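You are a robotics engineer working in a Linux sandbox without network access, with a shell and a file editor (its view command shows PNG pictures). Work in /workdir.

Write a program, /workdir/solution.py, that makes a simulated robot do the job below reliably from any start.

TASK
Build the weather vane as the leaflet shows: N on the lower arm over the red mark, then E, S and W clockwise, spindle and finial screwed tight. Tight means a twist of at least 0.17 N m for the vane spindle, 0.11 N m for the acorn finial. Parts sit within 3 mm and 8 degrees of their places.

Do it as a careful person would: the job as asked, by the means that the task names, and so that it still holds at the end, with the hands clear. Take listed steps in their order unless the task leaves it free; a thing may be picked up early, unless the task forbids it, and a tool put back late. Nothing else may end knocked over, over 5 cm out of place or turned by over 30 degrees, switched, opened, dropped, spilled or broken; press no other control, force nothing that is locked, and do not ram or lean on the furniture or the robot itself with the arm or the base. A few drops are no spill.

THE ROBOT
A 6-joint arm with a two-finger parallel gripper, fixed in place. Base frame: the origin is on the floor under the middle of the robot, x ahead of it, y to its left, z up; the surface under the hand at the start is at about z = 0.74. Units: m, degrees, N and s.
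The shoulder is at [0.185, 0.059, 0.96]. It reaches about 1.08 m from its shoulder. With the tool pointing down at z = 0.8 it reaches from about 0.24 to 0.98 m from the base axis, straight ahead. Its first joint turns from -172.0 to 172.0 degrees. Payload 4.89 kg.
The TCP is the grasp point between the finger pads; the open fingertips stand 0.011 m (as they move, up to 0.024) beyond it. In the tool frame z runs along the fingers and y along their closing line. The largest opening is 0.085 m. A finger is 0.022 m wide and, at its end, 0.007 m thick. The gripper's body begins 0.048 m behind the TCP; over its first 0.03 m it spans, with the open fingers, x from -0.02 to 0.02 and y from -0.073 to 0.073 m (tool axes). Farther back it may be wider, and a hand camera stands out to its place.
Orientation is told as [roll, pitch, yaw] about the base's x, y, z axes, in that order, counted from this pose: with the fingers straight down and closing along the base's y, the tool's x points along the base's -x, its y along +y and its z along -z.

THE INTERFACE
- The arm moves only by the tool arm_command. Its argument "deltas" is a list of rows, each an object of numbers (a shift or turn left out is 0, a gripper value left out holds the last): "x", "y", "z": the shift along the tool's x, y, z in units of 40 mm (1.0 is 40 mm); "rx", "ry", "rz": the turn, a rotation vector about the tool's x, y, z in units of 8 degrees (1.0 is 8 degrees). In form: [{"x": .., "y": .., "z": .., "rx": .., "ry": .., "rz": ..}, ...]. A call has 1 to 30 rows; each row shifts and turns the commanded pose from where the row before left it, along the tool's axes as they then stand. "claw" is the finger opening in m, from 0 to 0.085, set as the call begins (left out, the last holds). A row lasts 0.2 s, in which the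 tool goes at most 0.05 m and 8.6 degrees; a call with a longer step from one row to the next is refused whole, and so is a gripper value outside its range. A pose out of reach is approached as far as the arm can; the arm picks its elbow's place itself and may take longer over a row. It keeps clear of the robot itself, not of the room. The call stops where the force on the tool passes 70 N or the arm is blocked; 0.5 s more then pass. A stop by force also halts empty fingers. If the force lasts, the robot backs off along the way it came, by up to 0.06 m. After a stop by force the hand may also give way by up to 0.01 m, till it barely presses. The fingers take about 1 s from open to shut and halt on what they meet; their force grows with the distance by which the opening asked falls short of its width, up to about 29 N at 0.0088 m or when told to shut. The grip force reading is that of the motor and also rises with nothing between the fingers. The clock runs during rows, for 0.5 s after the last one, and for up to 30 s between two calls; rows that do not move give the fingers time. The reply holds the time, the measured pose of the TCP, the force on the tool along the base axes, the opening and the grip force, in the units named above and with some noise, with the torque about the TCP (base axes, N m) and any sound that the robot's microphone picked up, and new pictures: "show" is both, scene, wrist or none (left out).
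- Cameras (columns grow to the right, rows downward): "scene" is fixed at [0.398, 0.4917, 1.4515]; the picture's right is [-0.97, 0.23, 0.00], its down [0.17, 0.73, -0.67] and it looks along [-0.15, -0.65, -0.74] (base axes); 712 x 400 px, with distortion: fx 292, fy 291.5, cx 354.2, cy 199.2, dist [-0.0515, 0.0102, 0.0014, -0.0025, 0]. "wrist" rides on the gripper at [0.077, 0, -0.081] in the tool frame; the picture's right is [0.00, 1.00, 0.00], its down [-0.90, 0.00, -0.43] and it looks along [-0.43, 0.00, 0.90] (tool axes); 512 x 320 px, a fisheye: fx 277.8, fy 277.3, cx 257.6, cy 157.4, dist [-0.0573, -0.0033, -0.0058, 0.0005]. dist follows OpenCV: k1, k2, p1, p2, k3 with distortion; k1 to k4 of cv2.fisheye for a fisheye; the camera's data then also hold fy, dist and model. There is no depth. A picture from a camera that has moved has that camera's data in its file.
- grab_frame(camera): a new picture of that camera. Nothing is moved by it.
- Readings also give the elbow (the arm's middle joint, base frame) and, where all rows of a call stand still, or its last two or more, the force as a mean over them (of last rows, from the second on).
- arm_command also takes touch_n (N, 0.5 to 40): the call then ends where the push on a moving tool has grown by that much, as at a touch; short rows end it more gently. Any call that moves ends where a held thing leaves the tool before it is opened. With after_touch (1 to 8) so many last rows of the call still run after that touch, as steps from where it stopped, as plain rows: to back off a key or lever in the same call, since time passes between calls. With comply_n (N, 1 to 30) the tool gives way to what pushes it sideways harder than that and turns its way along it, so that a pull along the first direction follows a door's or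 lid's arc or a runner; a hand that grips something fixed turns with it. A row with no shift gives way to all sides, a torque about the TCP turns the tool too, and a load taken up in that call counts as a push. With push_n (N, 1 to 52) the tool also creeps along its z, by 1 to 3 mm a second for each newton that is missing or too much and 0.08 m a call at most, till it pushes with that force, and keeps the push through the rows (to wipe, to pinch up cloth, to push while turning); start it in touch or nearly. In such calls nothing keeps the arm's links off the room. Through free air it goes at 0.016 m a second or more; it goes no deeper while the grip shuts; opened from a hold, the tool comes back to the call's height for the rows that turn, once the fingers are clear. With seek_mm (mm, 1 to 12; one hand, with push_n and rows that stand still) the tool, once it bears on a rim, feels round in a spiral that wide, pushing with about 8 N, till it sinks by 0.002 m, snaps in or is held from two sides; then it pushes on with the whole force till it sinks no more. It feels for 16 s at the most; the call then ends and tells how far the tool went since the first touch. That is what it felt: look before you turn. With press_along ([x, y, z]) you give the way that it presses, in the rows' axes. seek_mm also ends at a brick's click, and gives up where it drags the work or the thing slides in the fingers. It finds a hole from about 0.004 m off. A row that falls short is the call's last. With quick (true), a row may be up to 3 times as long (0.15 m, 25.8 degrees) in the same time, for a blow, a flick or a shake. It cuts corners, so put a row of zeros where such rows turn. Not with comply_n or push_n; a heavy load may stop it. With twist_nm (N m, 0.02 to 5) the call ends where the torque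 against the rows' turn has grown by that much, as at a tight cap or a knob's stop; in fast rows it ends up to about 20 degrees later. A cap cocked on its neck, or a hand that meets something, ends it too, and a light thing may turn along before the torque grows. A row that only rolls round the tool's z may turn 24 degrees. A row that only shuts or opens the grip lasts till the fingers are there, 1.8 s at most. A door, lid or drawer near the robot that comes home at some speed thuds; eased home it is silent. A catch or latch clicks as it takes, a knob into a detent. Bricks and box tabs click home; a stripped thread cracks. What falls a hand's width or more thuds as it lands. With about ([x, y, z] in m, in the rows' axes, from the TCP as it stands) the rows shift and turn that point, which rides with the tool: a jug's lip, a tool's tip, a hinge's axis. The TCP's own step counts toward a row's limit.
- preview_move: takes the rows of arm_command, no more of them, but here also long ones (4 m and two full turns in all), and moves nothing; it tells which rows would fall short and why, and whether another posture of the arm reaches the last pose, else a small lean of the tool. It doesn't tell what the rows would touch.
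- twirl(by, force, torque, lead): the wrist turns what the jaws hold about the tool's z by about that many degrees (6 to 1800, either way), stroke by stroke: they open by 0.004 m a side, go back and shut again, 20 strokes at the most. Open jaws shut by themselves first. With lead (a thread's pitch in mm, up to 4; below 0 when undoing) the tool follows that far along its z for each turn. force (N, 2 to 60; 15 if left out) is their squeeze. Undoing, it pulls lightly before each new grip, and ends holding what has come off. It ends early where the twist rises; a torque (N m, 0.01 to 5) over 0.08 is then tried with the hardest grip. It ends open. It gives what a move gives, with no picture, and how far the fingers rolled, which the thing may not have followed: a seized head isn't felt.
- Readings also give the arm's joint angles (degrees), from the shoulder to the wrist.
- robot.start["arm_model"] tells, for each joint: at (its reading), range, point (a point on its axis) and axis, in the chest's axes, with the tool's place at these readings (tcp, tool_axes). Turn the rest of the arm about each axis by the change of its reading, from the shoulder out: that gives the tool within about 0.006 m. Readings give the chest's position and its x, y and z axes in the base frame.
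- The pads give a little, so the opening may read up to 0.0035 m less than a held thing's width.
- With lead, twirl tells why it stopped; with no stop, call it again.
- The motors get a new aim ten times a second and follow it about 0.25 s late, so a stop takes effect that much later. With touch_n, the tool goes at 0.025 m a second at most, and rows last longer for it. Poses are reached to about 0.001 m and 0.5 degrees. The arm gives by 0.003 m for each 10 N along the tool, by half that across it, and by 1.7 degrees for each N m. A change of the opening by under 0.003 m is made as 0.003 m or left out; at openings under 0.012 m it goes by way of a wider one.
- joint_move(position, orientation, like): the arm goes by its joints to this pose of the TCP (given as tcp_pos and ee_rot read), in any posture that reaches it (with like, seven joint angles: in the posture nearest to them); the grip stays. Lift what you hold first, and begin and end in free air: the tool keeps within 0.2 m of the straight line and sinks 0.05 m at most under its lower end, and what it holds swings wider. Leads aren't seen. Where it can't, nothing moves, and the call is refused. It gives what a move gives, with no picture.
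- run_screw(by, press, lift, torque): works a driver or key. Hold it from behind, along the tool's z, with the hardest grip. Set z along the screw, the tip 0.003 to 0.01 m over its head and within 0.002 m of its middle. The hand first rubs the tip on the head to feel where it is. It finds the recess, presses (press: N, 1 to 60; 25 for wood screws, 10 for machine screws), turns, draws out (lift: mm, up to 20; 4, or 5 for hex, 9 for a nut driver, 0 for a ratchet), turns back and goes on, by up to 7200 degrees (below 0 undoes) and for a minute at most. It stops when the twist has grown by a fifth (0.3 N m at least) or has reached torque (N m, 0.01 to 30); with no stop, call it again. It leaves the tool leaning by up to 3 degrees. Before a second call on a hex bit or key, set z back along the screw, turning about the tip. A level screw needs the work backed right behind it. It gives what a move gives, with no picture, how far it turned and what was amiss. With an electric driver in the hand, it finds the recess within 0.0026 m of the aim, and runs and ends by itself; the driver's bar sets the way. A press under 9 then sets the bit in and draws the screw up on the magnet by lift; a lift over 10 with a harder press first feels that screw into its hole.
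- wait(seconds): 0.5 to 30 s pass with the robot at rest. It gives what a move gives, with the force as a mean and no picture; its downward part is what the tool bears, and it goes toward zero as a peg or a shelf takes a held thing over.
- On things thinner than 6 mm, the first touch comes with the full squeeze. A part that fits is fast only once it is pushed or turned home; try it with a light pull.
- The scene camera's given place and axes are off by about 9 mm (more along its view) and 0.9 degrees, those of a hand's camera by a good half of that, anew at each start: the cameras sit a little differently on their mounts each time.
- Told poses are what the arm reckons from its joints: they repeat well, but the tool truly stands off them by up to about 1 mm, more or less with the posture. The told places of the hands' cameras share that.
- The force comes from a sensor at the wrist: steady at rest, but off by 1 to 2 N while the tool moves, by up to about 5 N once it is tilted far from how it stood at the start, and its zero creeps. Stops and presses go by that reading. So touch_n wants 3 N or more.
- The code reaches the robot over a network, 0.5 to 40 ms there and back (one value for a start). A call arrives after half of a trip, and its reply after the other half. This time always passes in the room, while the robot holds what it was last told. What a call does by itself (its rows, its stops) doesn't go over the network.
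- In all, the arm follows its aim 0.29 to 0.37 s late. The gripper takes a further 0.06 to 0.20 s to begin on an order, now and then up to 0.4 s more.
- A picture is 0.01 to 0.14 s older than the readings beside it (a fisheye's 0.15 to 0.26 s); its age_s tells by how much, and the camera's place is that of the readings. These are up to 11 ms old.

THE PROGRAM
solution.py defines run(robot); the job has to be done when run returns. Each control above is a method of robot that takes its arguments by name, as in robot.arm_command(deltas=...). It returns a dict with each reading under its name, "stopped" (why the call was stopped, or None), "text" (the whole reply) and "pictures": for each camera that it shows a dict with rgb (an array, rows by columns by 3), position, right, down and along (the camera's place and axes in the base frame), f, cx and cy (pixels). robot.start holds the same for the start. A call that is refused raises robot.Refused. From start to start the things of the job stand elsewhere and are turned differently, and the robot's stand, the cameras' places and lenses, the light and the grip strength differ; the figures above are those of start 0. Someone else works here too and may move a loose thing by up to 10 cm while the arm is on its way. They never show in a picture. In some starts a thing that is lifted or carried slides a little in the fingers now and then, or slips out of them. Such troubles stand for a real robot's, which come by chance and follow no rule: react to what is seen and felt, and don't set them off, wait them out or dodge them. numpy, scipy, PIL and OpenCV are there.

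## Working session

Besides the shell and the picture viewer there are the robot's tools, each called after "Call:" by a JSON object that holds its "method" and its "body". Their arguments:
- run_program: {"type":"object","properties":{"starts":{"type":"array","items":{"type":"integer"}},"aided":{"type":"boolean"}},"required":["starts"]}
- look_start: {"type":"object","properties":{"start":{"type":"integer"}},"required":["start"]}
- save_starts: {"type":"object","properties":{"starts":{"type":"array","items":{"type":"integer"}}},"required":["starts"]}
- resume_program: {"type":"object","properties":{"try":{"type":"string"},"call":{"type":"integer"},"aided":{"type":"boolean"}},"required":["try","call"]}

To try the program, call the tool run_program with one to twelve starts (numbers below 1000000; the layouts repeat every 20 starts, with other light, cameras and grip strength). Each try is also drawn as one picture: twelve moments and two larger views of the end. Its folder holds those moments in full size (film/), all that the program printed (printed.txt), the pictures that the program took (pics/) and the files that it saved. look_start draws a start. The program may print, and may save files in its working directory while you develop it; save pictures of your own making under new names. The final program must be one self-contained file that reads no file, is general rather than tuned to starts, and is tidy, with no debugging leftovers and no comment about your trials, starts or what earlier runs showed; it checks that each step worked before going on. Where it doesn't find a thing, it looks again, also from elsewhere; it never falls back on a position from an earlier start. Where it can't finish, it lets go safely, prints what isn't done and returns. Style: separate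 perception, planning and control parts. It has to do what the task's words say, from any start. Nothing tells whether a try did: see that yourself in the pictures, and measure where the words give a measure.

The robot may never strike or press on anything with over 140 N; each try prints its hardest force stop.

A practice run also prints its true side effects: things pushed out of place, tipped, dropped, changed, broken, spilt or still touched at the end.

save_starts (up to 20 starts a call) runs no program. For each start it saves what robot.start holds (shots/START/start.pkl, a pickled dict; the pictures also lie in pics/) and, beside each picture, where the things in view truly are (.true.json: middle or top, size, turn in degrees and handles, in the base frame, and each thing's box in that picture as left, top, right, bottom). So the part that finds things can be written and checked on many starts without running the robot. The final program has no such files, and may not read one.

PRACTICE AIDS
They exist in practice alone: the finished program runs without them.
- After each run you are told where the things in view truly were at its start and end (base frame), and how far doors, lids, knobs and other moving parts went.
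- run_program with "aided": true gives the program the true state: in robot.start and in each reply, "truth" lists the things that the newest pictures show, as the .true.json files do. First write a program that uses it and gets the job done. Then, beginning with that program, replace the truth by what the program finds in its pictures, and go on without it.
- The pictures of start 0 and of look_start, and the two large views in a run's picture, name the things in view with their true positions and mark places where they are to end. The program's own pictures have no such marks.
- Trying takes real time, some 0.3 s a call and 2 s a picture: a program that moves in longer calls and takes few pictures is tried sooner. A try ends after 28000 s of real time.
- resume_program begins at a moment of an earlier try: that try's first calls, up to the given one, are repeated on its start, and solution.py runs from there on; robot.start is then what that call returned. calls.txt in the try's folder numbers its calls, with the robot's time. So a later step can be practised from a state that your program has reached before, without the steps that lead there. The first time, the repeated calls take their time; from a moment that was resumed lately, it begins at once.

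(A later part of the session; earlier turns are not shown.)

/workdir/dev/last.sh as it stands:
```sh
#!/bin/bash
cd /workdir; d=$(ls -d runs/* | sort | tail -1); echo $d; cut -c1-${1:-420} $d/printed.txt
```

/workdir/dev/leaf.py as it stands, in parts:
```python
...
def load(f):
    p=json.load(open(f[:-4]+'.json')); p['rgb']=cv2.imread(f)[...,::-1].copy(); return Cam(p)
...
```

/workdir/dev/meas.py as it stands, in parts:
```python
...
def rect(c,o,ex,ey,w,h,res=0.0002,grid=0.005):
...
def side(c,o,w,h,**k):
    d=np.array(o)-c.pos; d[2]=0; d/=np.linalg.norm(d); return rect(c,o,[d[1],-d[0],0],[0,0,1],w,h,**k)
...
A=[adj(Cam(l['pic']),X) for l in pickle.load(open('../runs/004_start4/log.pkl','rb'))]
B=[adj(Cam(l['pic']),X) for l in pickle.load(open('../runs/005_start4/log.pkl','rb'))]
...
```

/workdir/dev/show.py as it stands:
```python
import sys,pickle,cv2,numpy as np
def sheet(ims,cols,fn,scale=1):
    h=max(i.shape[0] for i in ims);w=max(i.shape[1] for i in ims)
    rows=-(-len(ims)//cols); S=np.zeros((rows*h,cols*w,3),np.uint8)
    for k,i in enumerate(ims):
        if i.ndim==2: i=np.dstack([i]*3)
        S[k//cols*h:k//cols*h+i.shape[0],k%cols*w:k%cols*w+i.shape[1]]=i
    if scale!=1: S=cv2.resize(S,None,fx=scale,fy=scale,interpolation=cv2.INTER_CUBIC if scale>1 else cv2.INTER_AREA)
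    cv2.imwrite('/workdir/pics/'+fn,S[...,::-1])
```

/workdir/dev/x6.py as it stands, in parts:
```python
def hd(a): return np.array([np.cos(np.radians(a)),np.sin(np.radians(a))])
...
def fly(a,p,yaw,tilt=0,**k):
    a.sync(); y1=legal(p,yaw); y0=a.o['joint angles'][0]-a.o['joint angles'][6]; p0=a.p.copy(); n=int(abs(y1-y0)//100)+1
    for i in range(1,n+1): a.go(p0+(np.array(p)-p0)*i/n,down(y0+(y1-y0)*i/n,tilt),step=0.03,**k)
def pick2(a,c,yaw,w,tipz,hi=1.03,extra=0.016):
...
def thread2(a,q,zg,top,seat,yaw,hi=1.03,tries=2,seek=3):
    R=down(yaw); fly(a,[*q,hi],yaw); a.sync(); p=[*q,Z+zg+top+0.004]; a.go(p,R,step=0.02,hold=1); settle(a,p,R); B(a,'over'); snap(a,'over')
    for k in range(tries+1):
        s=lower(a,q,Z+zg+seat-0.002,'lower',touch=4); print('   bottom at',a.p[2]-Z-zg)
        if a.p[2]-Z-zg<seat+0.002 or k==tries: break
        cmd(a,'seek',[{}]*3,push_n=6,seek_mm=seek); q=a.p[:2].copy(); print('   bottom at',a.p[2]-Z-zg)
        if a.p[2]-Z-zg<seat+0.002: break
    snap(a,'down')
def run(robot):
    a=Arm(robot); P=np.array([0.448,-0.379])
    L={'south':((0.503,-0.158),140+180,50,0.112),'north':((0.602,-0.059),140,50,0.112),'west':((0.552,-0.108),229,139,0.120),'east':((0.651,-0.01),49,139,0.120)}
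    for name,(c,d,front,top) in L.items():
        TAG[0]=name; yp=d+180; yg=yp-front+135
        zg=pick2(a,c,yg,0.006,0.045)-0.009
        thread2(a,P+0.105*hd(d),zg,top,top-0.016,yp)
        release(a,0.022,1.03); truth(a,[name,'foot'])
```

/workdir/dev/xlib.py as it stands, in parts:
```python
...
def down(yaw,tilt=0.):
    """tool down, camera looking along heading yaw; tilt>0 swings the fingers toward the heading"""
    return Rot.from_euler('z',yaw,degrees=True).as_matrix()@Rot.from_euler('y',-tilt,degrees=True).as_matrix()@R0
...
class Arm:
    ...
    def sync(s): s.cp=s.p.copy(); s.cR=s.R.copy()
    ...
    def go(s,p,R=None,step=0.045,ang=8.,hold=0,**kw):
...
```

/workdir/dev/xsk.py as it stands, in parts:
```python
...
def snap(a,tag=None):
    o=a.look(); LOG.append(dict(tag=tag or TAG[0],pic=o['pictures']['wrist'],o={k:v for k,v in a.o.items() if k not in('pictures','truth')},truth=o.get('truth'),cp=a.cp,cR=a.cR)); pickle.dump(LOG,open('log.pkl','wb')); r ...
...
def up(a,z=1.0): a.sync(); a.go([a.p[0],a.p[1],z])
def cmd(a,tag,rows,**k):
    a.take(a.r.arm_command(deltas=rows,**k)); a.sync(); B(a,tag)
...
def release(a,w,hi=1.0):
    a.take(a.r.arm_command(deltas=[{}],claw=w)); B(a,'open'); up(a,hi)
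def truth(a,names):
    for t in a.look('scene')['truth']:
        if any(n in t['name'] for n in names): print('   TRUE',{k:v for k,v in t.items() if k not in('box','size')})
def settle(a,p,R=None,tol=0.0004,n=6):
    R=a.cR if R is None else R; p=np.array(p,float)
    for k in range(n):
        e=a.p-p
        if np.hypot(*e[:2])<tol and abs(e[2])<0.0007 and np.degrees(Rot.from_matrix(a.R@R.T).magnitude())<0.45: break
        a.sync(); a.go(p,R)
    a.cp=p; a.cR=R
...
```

Call:
{"method": "resume_program", "body": {"try": "runs/011_start4", "call": 270, "aided": true}}

```text
start 4: the program ran to its end; ended at 662 s after 101 calls; force stops 0; side effects: none; picture: runs/012_start4/film.png
truly, at the start (base frame, m): vane foot middle [0.452, -0.38, 0.803], turned 143.0 degrees; iron skirt middle [0.415, -0.23, 0.751], turned -148.0 degrees; large copper ball middle [0.31, -0.434, 0.761], turned -63.0 degrees; wide brass collar middle [0.22, -0.439, 0.748], turned -163.0 degrees; compass arm middle [0.764, -0.064, 0.75], turned -129.0 degrees; compass arm middle [0.867, -0.214, 0.757], turned -21.0 degrees; iron washer middle [0.621, -0.36, 0.744], turned -65.0 degrees; small copper ball middle [0.279, -0.329, 0.754], turned 133.0 degrees; small brass ring middle [0.147, -0.654, 0.744], turned 139.0 degrees; vane arrow middle [0.499, -0.541, 0.769], turned 40.0 degrees; small brass ring middle [0.382, -0.288, 0.744], turned -60.0 degrees; east letter middle [0.651, -0.01, 0.78], turned -135.0 degrees; north letter middle [0.602, -0.059, 0.78], turned -135.0 degrees; west letter middle [0.552, -0.108, 0.78], turned -135.0 degrees; south letter middle [0.503, -0.158, 0.78], turned -135.0 degrees; vane spindle middle [0.217, -0.614, 0.794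], turned -155.0 degrees
truly, at the end (base frame, m): vane foot middle [0.445, -0.377, 0.803], turned 141.0 degrees; iron skirt middle [0.446, -0.377, 0.763], turned 172.0 degrees; wide brass collar middle [0.445, -0.377, 0.782], turned -173.0 degrees; compass arm middle [0.445, -0.377, 0.842], turned 141.0 degrees; compass arm middle [0.445, -0.377, 0.85], turned -131.0 degrees; iron washer middle [0.445, -0.376, 0.852], turned -108.0 degrees; small copper ball middle [0.279, -0.329, 0.754], turned 133.0 degrees; small brass ring middle [0.147, -0.654, 0.744], turned 139.0 degrees; vane arrow middle [0.499, -0.541, 0.769], turned 40.0 degrees; small brass ring middle [0.382, -0.288, 0.744], turned -60.0 degrees; east letter middle [0.514, -0.297, 0.876], turned -131.0 degrees; north letter middle [0.364, -0.31, 0.868], turned 140.0 degrees; west letter middle [0.377, -0.457, 0.876], turned -131.0 degrees; south letter middle [0.527, -0.443, 0.868], turned 140.0 degrees; vane spindle middle [0.445, -0.377, 0.909], turned -179.0 degrees; acorn finial middle [0.227, -0.536, 0.752], turned -172.0 degrees
] T [-0.04, 0.14, 0.03] w 0.0055 40.9 
lower 616.7 [0.3792, -0.4584, 0.9197] [0.3, -0.2, 48.8] F [1.5, 0.2, 0.3] T [-0.05, 0.16, 0.03] w 0.0055 41.1 stopped in row 3: the force on the tool changed by as much as was asked; the commanded pose now lies on the row's line, as far along as the tool got
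   bottom at 0.11980000000000002
seek 621.8 [0.3771, -0.4576, 0.9047] [0.5, -0.2, 48.8] F [1.12, 0.99, 3.67] T [-0.03, 0.1, 0.04] w 0.0055 40.5 the tool went since the first touch: [-0.0022, 0.0008, -0.0149] | stopped in row 3: it sank and bears again, or is held from two sides; the commanded pose is now the measured one
   bottom at 0.1048
open 623.0 [0.3771, -0.4576, 0.9047] [0.5, -0.2, 48.8] F [0.88, 0.32, 0.77] T [-0.03, 0.13, 0.04] w 0.0221 0.0 
   TRUE {'name': 'vane foot', 'centre': [0.445, -0.377, 0.803], 'yaw': 141.0, 'tilt': 0, 'foot_top_z': [0.74, 0.865]}
   TRUE {'name': 'west letter', 'centre': [0.377, -0.457, 0.876], 'yaw': -131.0, 'tilt': 0, 'foot_top_z': [0.845, 0.908]}
at 636.5 [0.651, -0.0097, 0.8095] [0.0, 0.2, -135.0] F [1.0, 0.2, 0.4] T [-0.02, 0.13, 0.01] w 0.0221 0.0 
shut 637.8 [0.6506, -0.0095, 0.8083] [0.0, 0.2, -135.0] F [0.82, 0.16, 0.87] T [0.0, 0.16, 0.02] w 0.006 40.2 
out 639.2 [0.6509, -0.0102, 0.8392] [0.0, 0.2, -135.0] F [0.6, 0.8, -0.3] T [-0.1, 0.09, 0.01] w 0.006 41.1 
lifted 642.2 [0.6497, -0.0098, 1.0301] [0.0, 0.2, -135.0] F [0.78, 0.78, 0.23] T [-0.1, 0.12, 0.0] w 0.006 40.9 
over 649.6 [0.5172, -0.2998, 0.9229] [0.0, -0.1, -131.1] F [0.9, 0.6, 0.3] T [-0.05, 0.13, 0.03] w 0.006 40.4 
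lower 650.8 [0.5169, -0.2995, 0.9193] [0.0, -0.1, -131.1] F [1.2, 0.7, 1.5] T [-0.09, 0.14, 0.04] w 0.006 40.5 stopped in row 3: the force on the tool changed by as much as was asked; the commanded pose now lies on the row's line, as far along as the tool got
   bottom at 0.12
seek 659.9 [0.5134, -0.2965, 0.9044] [-0.1, -0.6, -131.0] F [0.57, 0.5, 5.15] T [-0.03, 0.07, 0.02] w 0.006 40.7 the tool went since the first touch: [-0.0036, 0.003, -0.0148] | stopped in row 3: it sank and bears again, or is held from two sides; the commanded pose is now the measured one
   bottom at 0.10509999999999997
open 661.2 [0.5134, -0.2965, 0.9044] [-0.1, -0.6, -131.0] F [0.7, 0.55, 0.46] T [-0.03, 0.11, 0.02] w 0.0221 0.1 
   TRUE {'name': 'vane foot', 'centre': [0.445, -0.377, 0.803], 'yaw': 141.0, 'tilt': 0, 'foot_top_z': [0.74, 0.865]}
   TRUE {'name': 'east letter', 'centre': [0.514, -0.297, 0.876], 'yaw': -131.0, 'tilt': 0, 'foot_top_z': [0.845, 0.908]}
```

```bash
cd /workdir; dev/last.sh 300 | head -32; cd dev; cat > t.py <<'E'
from show import *
L=pickle.load(open('../runs/012_start4/log.pkl','rb'))
print(len(L),[l['tag'] for l in L])
sheet([L[i]['pic']['rgb'] for i in (0,1,2,3,4,5,8,9,10,12,13,18)],3,'a.png')
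E
python3 t.py
```

```text
runs/012_start4
at 511.2 [0.5033, -0.1582, 0.8091] [0.0, -0.1, -135.2] F [1.0, 0.4, 0.3] T [-0.08, 0.11, 0.01] w 0.0221 0.0 
shut 512.6 [0.5033, -0.1583, 0.8089] [0.0, -0.1, -135.2] F [1.09, 0.6, 0.47] T [-0.09, 0.14, 0.01] w 0.006 41.0 
out 514.1 [0.503, -0.1575, 0.8394] [0.0, -0.1, -135.2] F [1.1, 0.4, -0.5] T [-0.04, 0.13, -0.01] w 0.006 41.4 
lifted 517.1 [0.5027, -0.1573, 1.03] [0.2, 0.0, -135.2] F [0.42, 0.43, -0.67] T [-0.06, 0.06, 0.0] w 0.006 40.7 
over 527.1 [0.5289, -0.4457, 0.916] [-0.1, -0.2, 139.7] F [1.1, 0.2, -0.4] T [-0.01, 0.14, 0.0] w 0.006 41.3 
lower 528.3 [0.5282, -0.446, 0.9129] [0.0, -0.2, 139.7] F [0.4, 1.7, -0.5] T [-0.06, 0.14, 0.0] w 0.006 41.4 stopped in row 3: the force on the tool changed by as much as was asked; the commanded pose now lies on the row's line, as far along as the tool got
   bottom at 0.1130000000000001
seek 536.3 [0.5266, -0.4469, 0.8997] [-0.5, 0.0, 140.2] F [-0.67, 1.54, 4.98] T [-0.14, 0.13, 0.01] w 0.006 41.4 the tool went since the first touch: [-0.0015, -0.0011, 0.0001] | stopped in row 3: it sank and bears again, or is held from two sides; the commanded pose is now the measured one
   bottom at 0.09980000000000011
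lower 537.3 [0.5266, -0.4469, 0.8997] [-0.6, 0.0, 140.3] F [0.7, 0.2, 1.1] T [-0.12, 0.1, 0.01] w 0.006 41.5 stopped in row 2: the force on the tool changed by as much as was asked; the commanded pose now lies on the row's line, as far along as the tool got
   bottom at 0.09980000000000011
seek 554.5 [0.5275, -0.4453, 0.8995] [-0.7, -1.9, 139.8] F [0.65, 0.52, 5.06] T [0.0, 0.53, 0.05] w 0.006 41.0 the tool went since the first touch: [0.0006, 0.0015, -0.0003]
   bottom at 0.09960000000000002
lower 555.5 [0.5276, -0.4453, 0.8997] [-0.9, -2.0, 139.9] F [-3.4, 1.3, 1.0] T [-0.1, 0.29, 0.06] w 0.006 41.0 stopped in row 2: the force on the tool changed by as much as was asked; the commanded pose now lies on the row's line, as far along as the tool got
   bottom at 0.09980000000000011
open 557.2 [0.5275, -0.4451, 0.8997] [-0.8, -1.9, 140.0] F [0.55, 0.41, 0.11] T [-0.03, 0.11, 0.03] w 0.0221 0.0 
   TRUE {'name': 'vane foot', 'centre': [0.445, -0.377, 0.803], 'yaw': 141.0, 'tilt': 0, 'foot_top_z': [0.74, 0.865]}
   TRUE {'name': 'south letter', 'centre': [0.527, -0.443, 0.868], 'yaw': 140.0, 'tilt': 0, 'foot_top_z': [0.837, 0.9]}
at 571.1 [0.6018, -0.0589, 0.8092] [0.1, -0.1, 45.0] F [1.1, 0.2, 0.4] T [-0.02, 0.15, 0.03] w 0.0221 0.0 
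shut 572.5 [0.6018, -0.0589, 0.8093] [0.0, -0.1, 45.0] F [1.11, 0.18, 0.55] T [-0.05, 0.12, 0.02] w 0.006 40.1 
out 574.0 [0.6017, -0.0594, 0.8395] [0.1, -0.1, 45.0] F [0.8, 0.6, -0.6] T [-0.1, 0.1, 0.01] w 0.006 40.5 
lifted 577.0 [0.6023, -0.0591, 1.03] [0.1, -0.1, 45.0] F [1.1, 1.03, -0.31] T [-0.15, 0.19, 0.01] w 0.006 40.6 
over 585.3 [0.3679, -0.3115, 0.9161] [0.2, 0.1, -39.8] F [0.3, 0.6, -0.3] T [-0.08, 0.04, 0.02] w 0.006 40.9 
lower 586.5 [0.3682, -0.3119, 0.912] [0.2, 0.1, -39.8] F [0.5, 0.2, 1.9] T [-0.01, 0.06, 0.03] w 0.006 41.2 stopped in row 3: the force on the tool changed by as much as was asked; the commanded pose now lies on the row's line, as far along as the tool got
   bottom at 0.11170000000000002
seek 594.2 [0.3646, -0.3107, 0.8971] [-0.6, 0.3, -39.8] F [0.58, 0.72, 4.53] T [-0.07, 0.16, 0.04] w 0.006 40.7 the tool went since the first touch: [-0.0035, 0.0011, -0.0149] | stopped in row 3: it sank and bears again, or is held from two sides; the commanded pose is now the measured one
   bottom at 0.0968
open 595.5 [0.3646, -0.3107, 0.897] [-0.6, 0.3, -39.8] F [1.32, 0.27, 0.58] T [-0.02, 0.17, 0.05] w 0.0221 0.1 
   TRUE {'name': 'vane foot', 'centre': [0.445, -0.377, 0.803], 'yaw': 141.0, 'tilt': 0, 'foot_top_z': [0.74, 0.865]}
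   TRUE {'name': 'north letter', 'centre': [0.364, -0.31, 0.868], 'yaw': 140.0, 'tilt': 0, 'foot_top_z': [0.837, 0.9]}
at 603.2 [0.552, -0.108, 0.8089] [0.1, -0.1, 45.0] F [0.9, 0.5, 0.7] T [-0.04, 0.12, 0.03] w 0.0221 0.1 
20 ['pre', 'at', 'held', 'over', 'down', 'pre', 'at', 'held', 'over', 'down', 'pre', 'at', 'held', 'over', 'down', 'pre', 'at', 'held', 'over', 'down']
```

View /workdir/pics/a.png

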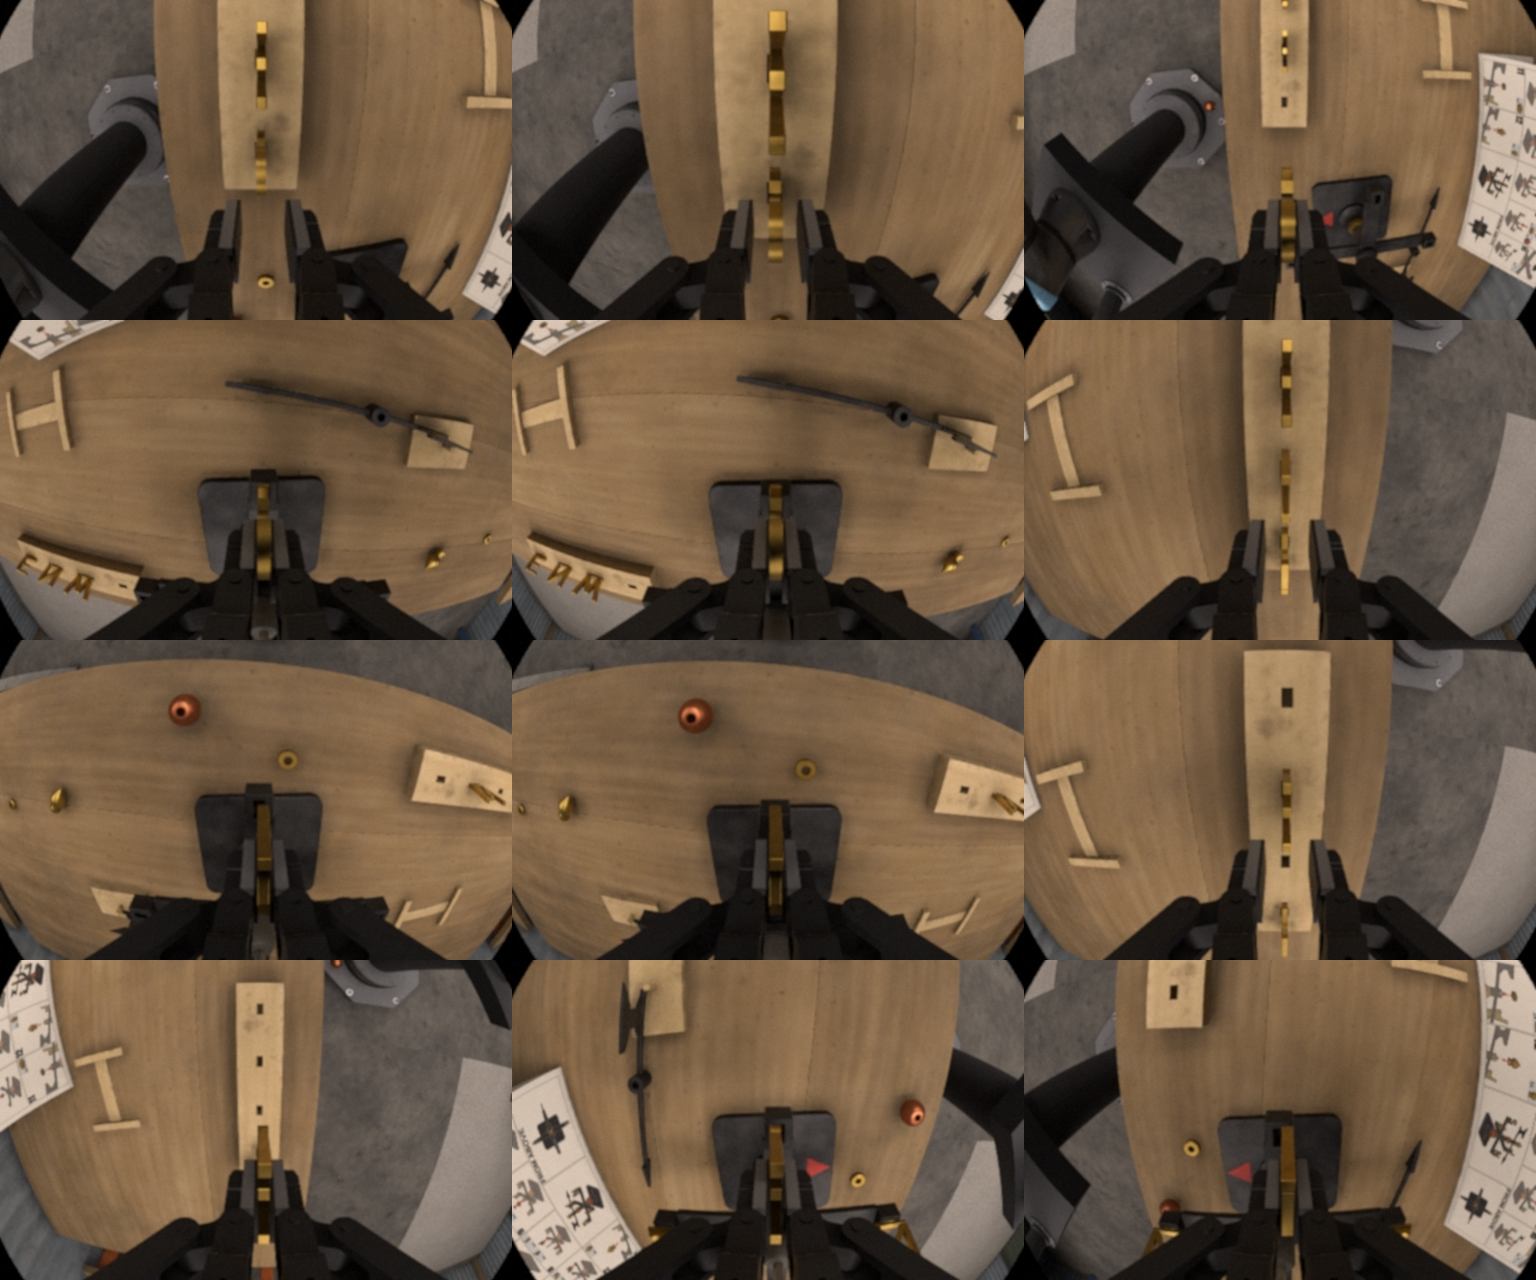

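```bash
cd /workdir/dev; cat > t.py <<'E'
from meas import *
ims=[rect(c,[.227,-.536,.752],[1,0,0],[0,1,0],(-.035,.035),(-.035,.035),res=0.0001) for c in (B[6],A[36],A[37])]
for c in (B[6],B[7],A[36],A[37],B[0],B[1]): print(c.pos)
ims+= [side(c,[.227,-.536,.74],(-.035,.035),(-.02,.05),res=0.0001) for c in (B[7],B[1],B[0])]
sheet(ims,3,'a.png',0.8)
E
python3 t.py
```

```text
[ 0.23698623 -0.53099813  0.90806985]
[ 0.36080569 -0.51156364  0.85261287]
[ 0.23154014 -0.53465346  0.98427299]
[ 0.14265583 -0.44574761  0.93915139]
[ 0.21689952 -0.45267476  0.84892334]
[ 0.31624822 -0.49492895  0.86261046]
```

View /workdir/pics/a.png

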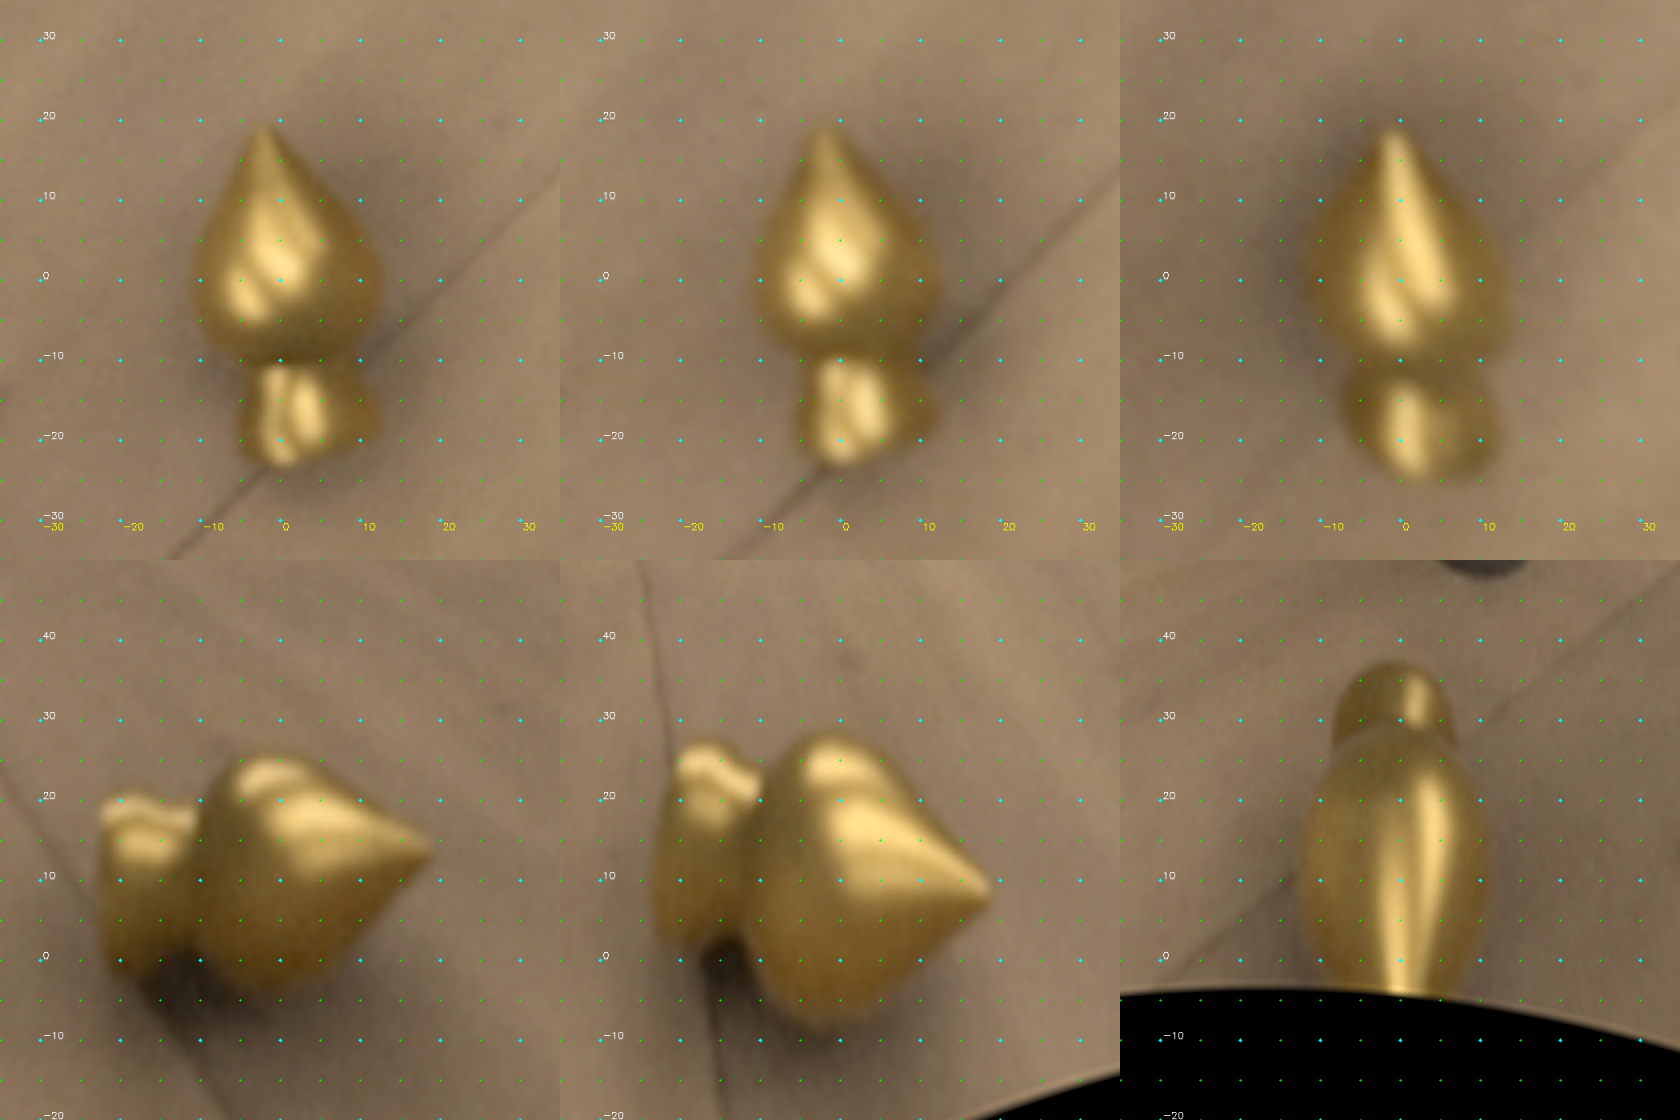

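```bash
cd /workdir/dev; python3 - <<'E'
s=open('x6.py').read(); s=s[:s.index('def run(robot)')]
s+='''
def run(robot):
    a=Arm(robot); P=np.array([0.4452,-0.377])
    def put(name,c,yg,yp,w,tipz,seat,wo):
        TAG[0]=name; zg=pick2(a,c,yg,w,tipz,hi=1.05)
        thread2(a,P,zg,0.223,seat,yp,hi=1.05); release(a,wo,1.05); truth(a,[name,'foot'])
    put('small copper',(0.279,-0.329),-130,-130,0.032,0.008,0.148,0.048)
    put('ring',(0.147,-0.654),-80,-80,0.02,0.001,0.174,0.036)
    put('arrow',np.array([0.499,-0.541])-0.026*hd(40),40-180,141-180,0.02,0.006,0.182,0.036)
    TAG[0]='finial'
    G=np.array([0.2275,-0.537,0.752]); R=down(98,-45); off=np.array([-0.0025,0,0.017]); p=G-R@off
    fly(a,[G[0],G[1],1.05],98,claw=0.04); a.go(p+[0,0,0.1],R,hold=2); snap(a); a.sync(); a.go(p+[0,0,0.02],R); a.go(p,R,step=0.005,touch_n=5); B(a,'in'); settle(a,p,R); snap(a)
    cmd(a,'shut',[{}],claw=0.); a.go(p+[0,0,0.06],step=0.01,hold=2); snap(a); B(a,'up')
    R=down(98,35); G[2]=0.76; p=G-R@off
    a.go(p+[0,0,0.06],R,ang=5,hold=2); snap(a); a.sync(); a.go(p+[0,0,0.006],R,step=0.015); settle(a,p+[0,0,0.006],R); snap(a)
    a.go(p-[0,0,0.004],step=0.002,touch_n=3); B(a,'down'); print(p); snap(a)
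    cmd(a,'open',[{}],claw=0.04); snap(a); a.go(a.p-a.R[:,2]*0.05,step=0.015,hold=2); snap(a); a.go([G[0]+0.01,G[1]-0.05,0.9],down(98),hold=2); print(snap(a)['truth'])
    up(a,1.05)
'''
open('x7.py','w').write(s)
E
cd ..; cat dev/xlib.py dev/xsk.py dev/x7.py > solution.py; tail -1 runs/012_start4/calls.txt
```

```text
371 662.4 s grab_frame
```

Call:
{"method": "resume_program", "body": {"try": "runs/012_start4", "call": 371, "aided": true}}

```text
start 4: the program ran to its end; ended at 795 s after 120 calls; force stops 0; side effects: none; picture: runs/013_start4/film.png
truly, at the start (base frame, m): vane foot middle [0.452, -0.38, 0.803], turned 143.0 degrees; iron skirt middle [0.415, -0.23, 0.751], turned -148.0 degrees; large copper ball middle [0.31, -0.434, 0.761], turned -63.0 degrees; wide brass collar middle [0.22, -0.439, 0.748], turned -163.0 degrees; compass arm middle [0.764, -0.064, 0.75], turned -129.0 degrees; compass arm middle [0.867, -0.214, 0.757], turned -21.0 degrees; iron washer middle [0.621, -0.36, 0.744], turned -65.0 degrees; small copper ball middle [0.279, -0.329, 0.754], turned 133.0 degrees; small brass ring middle [0.147, -0.654, 0.744], turned 139.0 degrees; vane arrow middle [0.499, -0.541, 0.769], turned 40.0 degrees; small brass ring middle [0.382, -0.288, 0.744], turned -60.0 degrees; east letter middle [0.651, -0.01, 0.78], turned -135.0 degrees; north letter middle [0.602, -0.059, 0.78], turned -135.0 degrees; west letter middle [0.552, -0.108, 0.78], turned -135.0 degrees; south letter middle [0.503, -0.158, 0.78], turned -135.0 degrees; vane spindle middle [0.217, -0.614, 0.794], turned -155.0 degrees
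truly, at the end (base frame, m): vane foot middle [0.448, -0.379, 0.803], turned 142.0 degrees; iron skirt middle [0.448, -0.379, 0.763], turned 172.0 degrees; wide brass collar middle [0.447, -0.379, 0.782], turned -173.0 degrees; compass arm middle [0.448, -0.379, 0.842], turned 141.0 degrees; compass arm middle [0.448, -0.379, 0.85], turned -131.0 degrees; iron washer middle [0.447, -0.378, 0.852], turned -108.0 degrees; small copper ball middle [0.447, -0.378, 0.9], turned 130.0 degrees; small brass ring middle [0.448, -0.379, 0.918], turned 138.0 degrees; vane arrow middle [0.431, -0.366, 0.95], turned 141.0 degrees; small brass ring middle [0.382, -0.288, 0.744], turned -60.0 degrees; east letter middle [0.516, -0.299, 0.876], turned -131.0 degrees; north letter middle [0.367, -0.312, 0.868], turned 140.0 degrees; west letter middle [0.379, -0.458, 0.876], turned -131.0 degrees; south letter middle [0.529, -0.446, 0.868], turned 141.0 degrees; vane spindle middle [0.448, -0.379, 0.909], turned -179.0 degrees; acorn finial middle [0.227, -0.536, 0.752], turned -172.0 degrees
5, 0.14, 0.03] w 0.0 31.0 
[ 0.22914206 -0.54868386  0.77249164]
open 790.7 [0.2418, -0.5435, 0.7892] [2.3, -5.4, 91.1] F [1.13, 0.4, 0.57] T [-0.06, 0.11, 0.02] w 0.0401 0.2 
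[{'name': 'vane foot', 'centre': [0.448, -0.379, 0.803], 'size': [0.136, 0.136, 0.126], 'yaw': 142.0, 'tilt': 0, 'foot_top_z': [0.74, 0.865]}, {'name': 'iron skirt', 'centre': [0.448, -0.379, 0.763], 'size': [0.052, 0.052, 0.022], 'yaw': 172.0, 'tilt': 0, 'foot_top_z': [0.752, 0.774]}, {'name': 'wide brass collar', 'centre': [0.447, -0.379, 0.782], 'size': [0.029, 0.029, 0.015], 'yaw': -173.0, 'tilt': 0, 'foot_top_z': [0.774, 0.789]}, {'name': 'compass arm', 'centre': [0.448, -0.379, 0.842], 'size': [0.232, 0.022, 0.02], 'yaw': 141.0, 'tilt': 0, 'foot_top_z': [0.832, 0.852]}, {'name': 'compass arm', 'centre': [0.448, -0.379, 0.85], 'size': [0.232, 0.022, 0.02], 'yaw': -131.0, 'tilt': 0, 'foot_top_z': [0.84, 0.86]}, {'name': 'iron washer', 'centre': [0.447, -0.378, 0.852], 'size': [0.032, 0.032, 0.008], 'yaw': -108.0, 'tilt': 0, 'foot_top_z': [0.848, 0.856]}, {'name': 'small copper ball', 'centre': [0.447, -0.378, 0.9], 'size': [0.032, 0.032, 0.028], 'yaw': 130.0, 'tilt': 0, 'foot_top_z': [0.886, 0.914]}, {'name': 'small brass ring', 'centre': [0.448, -0.379, 0.918], 'size': [0.02, 0.02, 0.008], 'yaw': 138.0, 'tilt': 0, 'foot_top_z': [0.914, 0.922]}, {'name': 'vane arrow', 'centre': [0.431, -0.366, 0.95], 'size': [0.258, 0.02, 0.056], 'yaw': 141.0, 'tilt': 0, 'foot_top_z': [0.922, 0.978]}, {'name': 'east letter', 'centre': [0.516, -0.299, 0.876], 'size': [0.034, 0.006, 0.063], 'yaw': -131.0, 'tilt': 0, 'foot_top_z': [0.845, 0.908]}, {'name': 'north letter', 'centre': [0.367, -0.312, 0.868], 'size': [0.034, 0.006, 0.063], 'yaw': 140.0, 'tilt': 0, 'foot_top_z': [0.837, 0.9]}, {'name': 'west letter', 'centre': [0.379, -0.458, 0.876], 'size': [0.049, 0.006, 0.063], 'yaw': -131.0, 'tilt': 0, 'foot_top_z': [0.845, 0.908]}, {'name': 'south letter', 'centre': [0.529, -0.446, 0.868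], 'size': [0.034, 0.006, 0.063], 'yaw': 141.0, 'tilt': 0, 'foot_top_z': [0.837, 0.9]}, {'name': 'vane spindle', 'centre': [0.448, -0.379, 0.909], 'size': [0.024, 0.024, 0.107], 'yaw': -179.0, 'tilt': 0, 'foot_top_z': [0.856, 0.963]}, {'name': 'acorn finial', 'centre': [0.227, -0.536, 0.752], 'size': [0.025, 0.024, 0.04], 'yaw': -172.0, 'tilt': 83, 'foot_top_z': [0.738, 0.766]}, {'name': 'peg block', 'centre': [0.399, -0.614, 0.756], 'size': [0.1, 0.06, 0.032], 'yaw': -130.0, 'tilt': 0, 'foot_top_z': [0.74, 0.772]}]
```

```bash
cd /workdir; dev/last.sh 260 | grep -v '^out\|^at' | head -60; cd dev; cat > t.py <<'E'
from show import *
L=pickle.load(open('../runs/013_start4/log.pkl','rb'))
print(len(L),[l['tag'] for l in L])
sheet([L[i]['pic']['rgb'] for i in (2,3,4,7,8,9,11,13,14,15,16,17,18,19,20,21,22,23)],3,'a.png',0.9)
E
python3 t.py
```

```text
runs/013_start4
shut 659.4 [0.2785, -0.3293, 0.7712] [0.2, 0.4, -130.0] F [0.63, 1.28, 0.64] T [-0.17, 0.08, 0.02] w 0.0317 41.6 
lifted 664.5 [0.2777, -0.3297, 1.0493] [0.2, 0.4, -130.0] F [0.64, 1.04, -0.8] T [-0.04, 0.1, 0.02] w 0.0317 41.5 
over 667.7 [0.4449, -0.3769, 0.9988] [0.1, 0.3, -130.0] F [1.0, 0.5, -0.7] T [-0.06, 0.13, 0.03] w 0.0317 42.2 
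lower 668.9 [0.4442, -0.3769, 0.994] [0.1, 0.2, -130.0] F [0.8, 0.2, 1.6] T [-0.08, 0.07, 0.02] w 0.0317 41.5 stopped in row 3: the force on the tool changed by as much as was asked; the commanded pose now lies on the row's line, as far along as the tool got
   bottom at 0.2228
seek 677.9 [0.4472, -0.3788, 0.9208] [0.1, 0.2, -130.0] F [1.25, 0.27, 0.73] T [-0.06, 0.08, 0.03] w 0.0317 41.9 the tool went since the first touch: [0.0029, -0.0018, -0.073]
   bottom at 0.14959999999999996
open 679.2 [0.4472, -0.3788, 0.9208] [0.1, 0.2, -130.0] F [0.7, 0.76, 0.84] T [-0.1, 0.04, 0.02] w 0.0485 0.0 
   TRUE {'name': 'vane foot', 'centre': [0.448, -0.379, 0.803], 'yaw': 142.0, 'tilt': 0, 'foot_top_z': [0.74, 0.865]}
   TRUE {'name': 'small copper ball', 'centre': [0.447, -0.378, 0.9], 'yaw': 130.0, 'tilt': 0, 'foot_top_z': [0.886, 0.914]}
shut 694.0 [0.1465, -0.6535, 0.7654] [-0.1, -0.4, -79.7] F [0.72, 0.43, 0.74] T [-0.06, 0.14, 0.01] w 0.0197 41.6 
lifted 699.0 [0.1468, -0.6518, 1.0504] [-0.1, -0.4, -79.7] F [0.47, 0.95, 0.03] T [-0.08, 0.05, 0.01] w 0.0197 41.8 
over 708.8 [0.4454, -0.3762, 0.9918] [0.0, 0.0, -79.7] F [0.0, 0.6, -0.1] T [-0.06, 0.0, 0.02] w 0.0197 41.3 
lower 710.1 [0.4454, -0.3766, 0.9874] [0.0, 0.0, -79.7] F [0.8, 0.3, 0.6] T [-0.1, 0.06, 0.02] w 0.0197 41.8 stopped in row 3: the force on the tool changed by as much as was asked; the commanded pose now lies on the row's line, as far along as the tool got
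   bottom at 0.2220000000000001
seek 717.8 [0.4473, -0.379, 0.939] [-0.5, -0.1, -80.3] F [1.28, 0.06, 2.69] T [-0.02, 0.13, 0.02] w 0.0197 42.1 the tool went since the first touch: [0.0017, -0.0021, -0.0477] | stopped in row 3: it sank and bears again, or is held from two sides; the commande
   bottom at 0.17359999999999998
open 719.1 [0.4473, -0.379, 0.939] [-0.5, -0.1, -80.3] F [0.92, 0.38, 0.84] T [-0.06, 0.14, 0.02] w 0.0367 0.0 
   TRUE {'name': 'vane foot', 'centre': [0.448, -0.379, 0.803], 'yaw': 142.0, 'tilt': 0, 'foot_top_z': [0.74, 0.865]}
   TRUE {'name': 'small brass ring', 'centre': [0.448, -0.379, 0.918], 'yaw': 138.0, 'tilt': 0, 'foot_top_z': [0.914, 0.922]}
   TRUE {'name': 'small brass ring', 'centre': [0.382, -0.288, 0.744], 'yaw': -60.0, 'tilt': 0, 'foot_top_z': [0.74, 0.748]}
shut 732.5 [0.4792, -0.5583, 0.7706] [-0.4, 0.0, -139.8] F [1.15, 0.86, 0.39] T [-0.06, 0.2, 0.01] w 0.0199 41.6 
lifted 737.5 [0.48, -0.5585, 1.0497] [-0.4, 0.0, -139.8] F [0.59, 1.16, -0.86] T [-0.13, 0.07, 0.01] w 0.0199 42.0 
over 747.8 [0.4451, -0.3774, 0.9981] [0.1, 0.0, -38.7] F [0.6, 0.9, -0.6] T [-0.12, 0.08, 0.01] w 0.0199 42.1 
lower 749.1 [0.4452, -0.3773, 0.9915] [0.1, 0.0, -38.7] F [0.8, 0.0, 0.9] T [-0.05, 0.07, 0.03] w 0.0199 41.8 stopped in row 4: the force on the tool changed by as much as was asked; the commanded pose now lies on the row's line, as far along as the tool got
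   bottom at 0.2209000000000001
seek 760.2 [0.4506, -0.3815, 0.9508] [-0.1, -0.4, -38.8] F [1.23, 0.32, 3.38] T [-0.05, 0.14, 0.0] w 0.0199 42.3 the tool went since the first touch: [0.0053, -0.0043, -0.0406] | stopped in row 3: it sank and bears again, or is held from two sides; the command
   bottom at 0.18020000000000003
open 761.4 [0.4506, -0.3815, 0.9508] [-0.1, -0.4, -38.8] F [1.13, 0.44, 1.12] T [-0.04, 0.16, 0.01] w 0.0365 0.1 
   TRUE {'name': 'vane foot', 'centre': [0.448, -0.379, 0.803], 'yaw': 142.0, 'tilt': 0, 'foot_top_z': [0.74, 0.865]}
   TRUE {'name': 'vane arrow', 'centre': [0.431, -0.366, 0.95], 'yaw': 141.0, 'tilt': 0, 'foot_top_z': [0.922, 0.978]}
in 772.1 [0.2403, -0.5193, 0.836] [0.1, 44.9, 90.3] F [0.1, -1.3, 1.9] T [0.36, 0.03, 0.0] w 0.0403 0.1 
shut 778.4 [0.2422, -0.5213, 0.8121] [-1.5, 44.8, 89.7] F [0.08, -1.38, 2.4] T [0.47, 0.04, 0.03] w 0.0 31.3 
up 779.7 [0.2336, -0.5246, 0.8213] [-1.4, 44.8, 89.2] F [0.5, -0.9, 1.0] T [0.24, 0.08, -0.03] w 0.0 30.8 out of reach, approached as far as the arm can: row 3 (row 3: joint 6 at its end (1 is at the shoulder); short by 0.009 m and 1.0 degrees)
down 789.3 [0.2418, -0.5435, 0.7893] [2.3, -5.4, 91.1] F [1.1, 0.4, 0.8] T [-0.05, 0.14, 0.03] w 0.0 31.0 
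[ 0.22914206 -0.54868386  0.77249164]
open 790.7 [0.2418, -0.5435, 0.7892] [2.3, -5.4, 91.1] F [1.13, 0.4, 0.57] T [-0.06, 0.11, 0.02] w 0.0401 0.2 
[{'name': 'vane foot', 'centre': [0.448, -0.379, 0.803], 'size': [0.136, 0.136, 0.126], 'yaw': 142.0, 'tilt': 0, 'foot_top_z': [0.74, 0.865]}, {'name': 'iron skirt', 'centre': [0.448, -0.379, 0.763], 'size': [0.052, 0.052, 0.022], 'yaw': 172.0, 'tilt': 0, 'foo
24 ['pre', 'at', 'held', 'over', 'down', 'pre', 'at', 'held', 'over', 'down', 'pre', 'at', 'held', 'over', 'down', 'finial', 'finial', 'finial', 'finial', 'finial', 'finial', 'finial', 'finial', 'finial']
```

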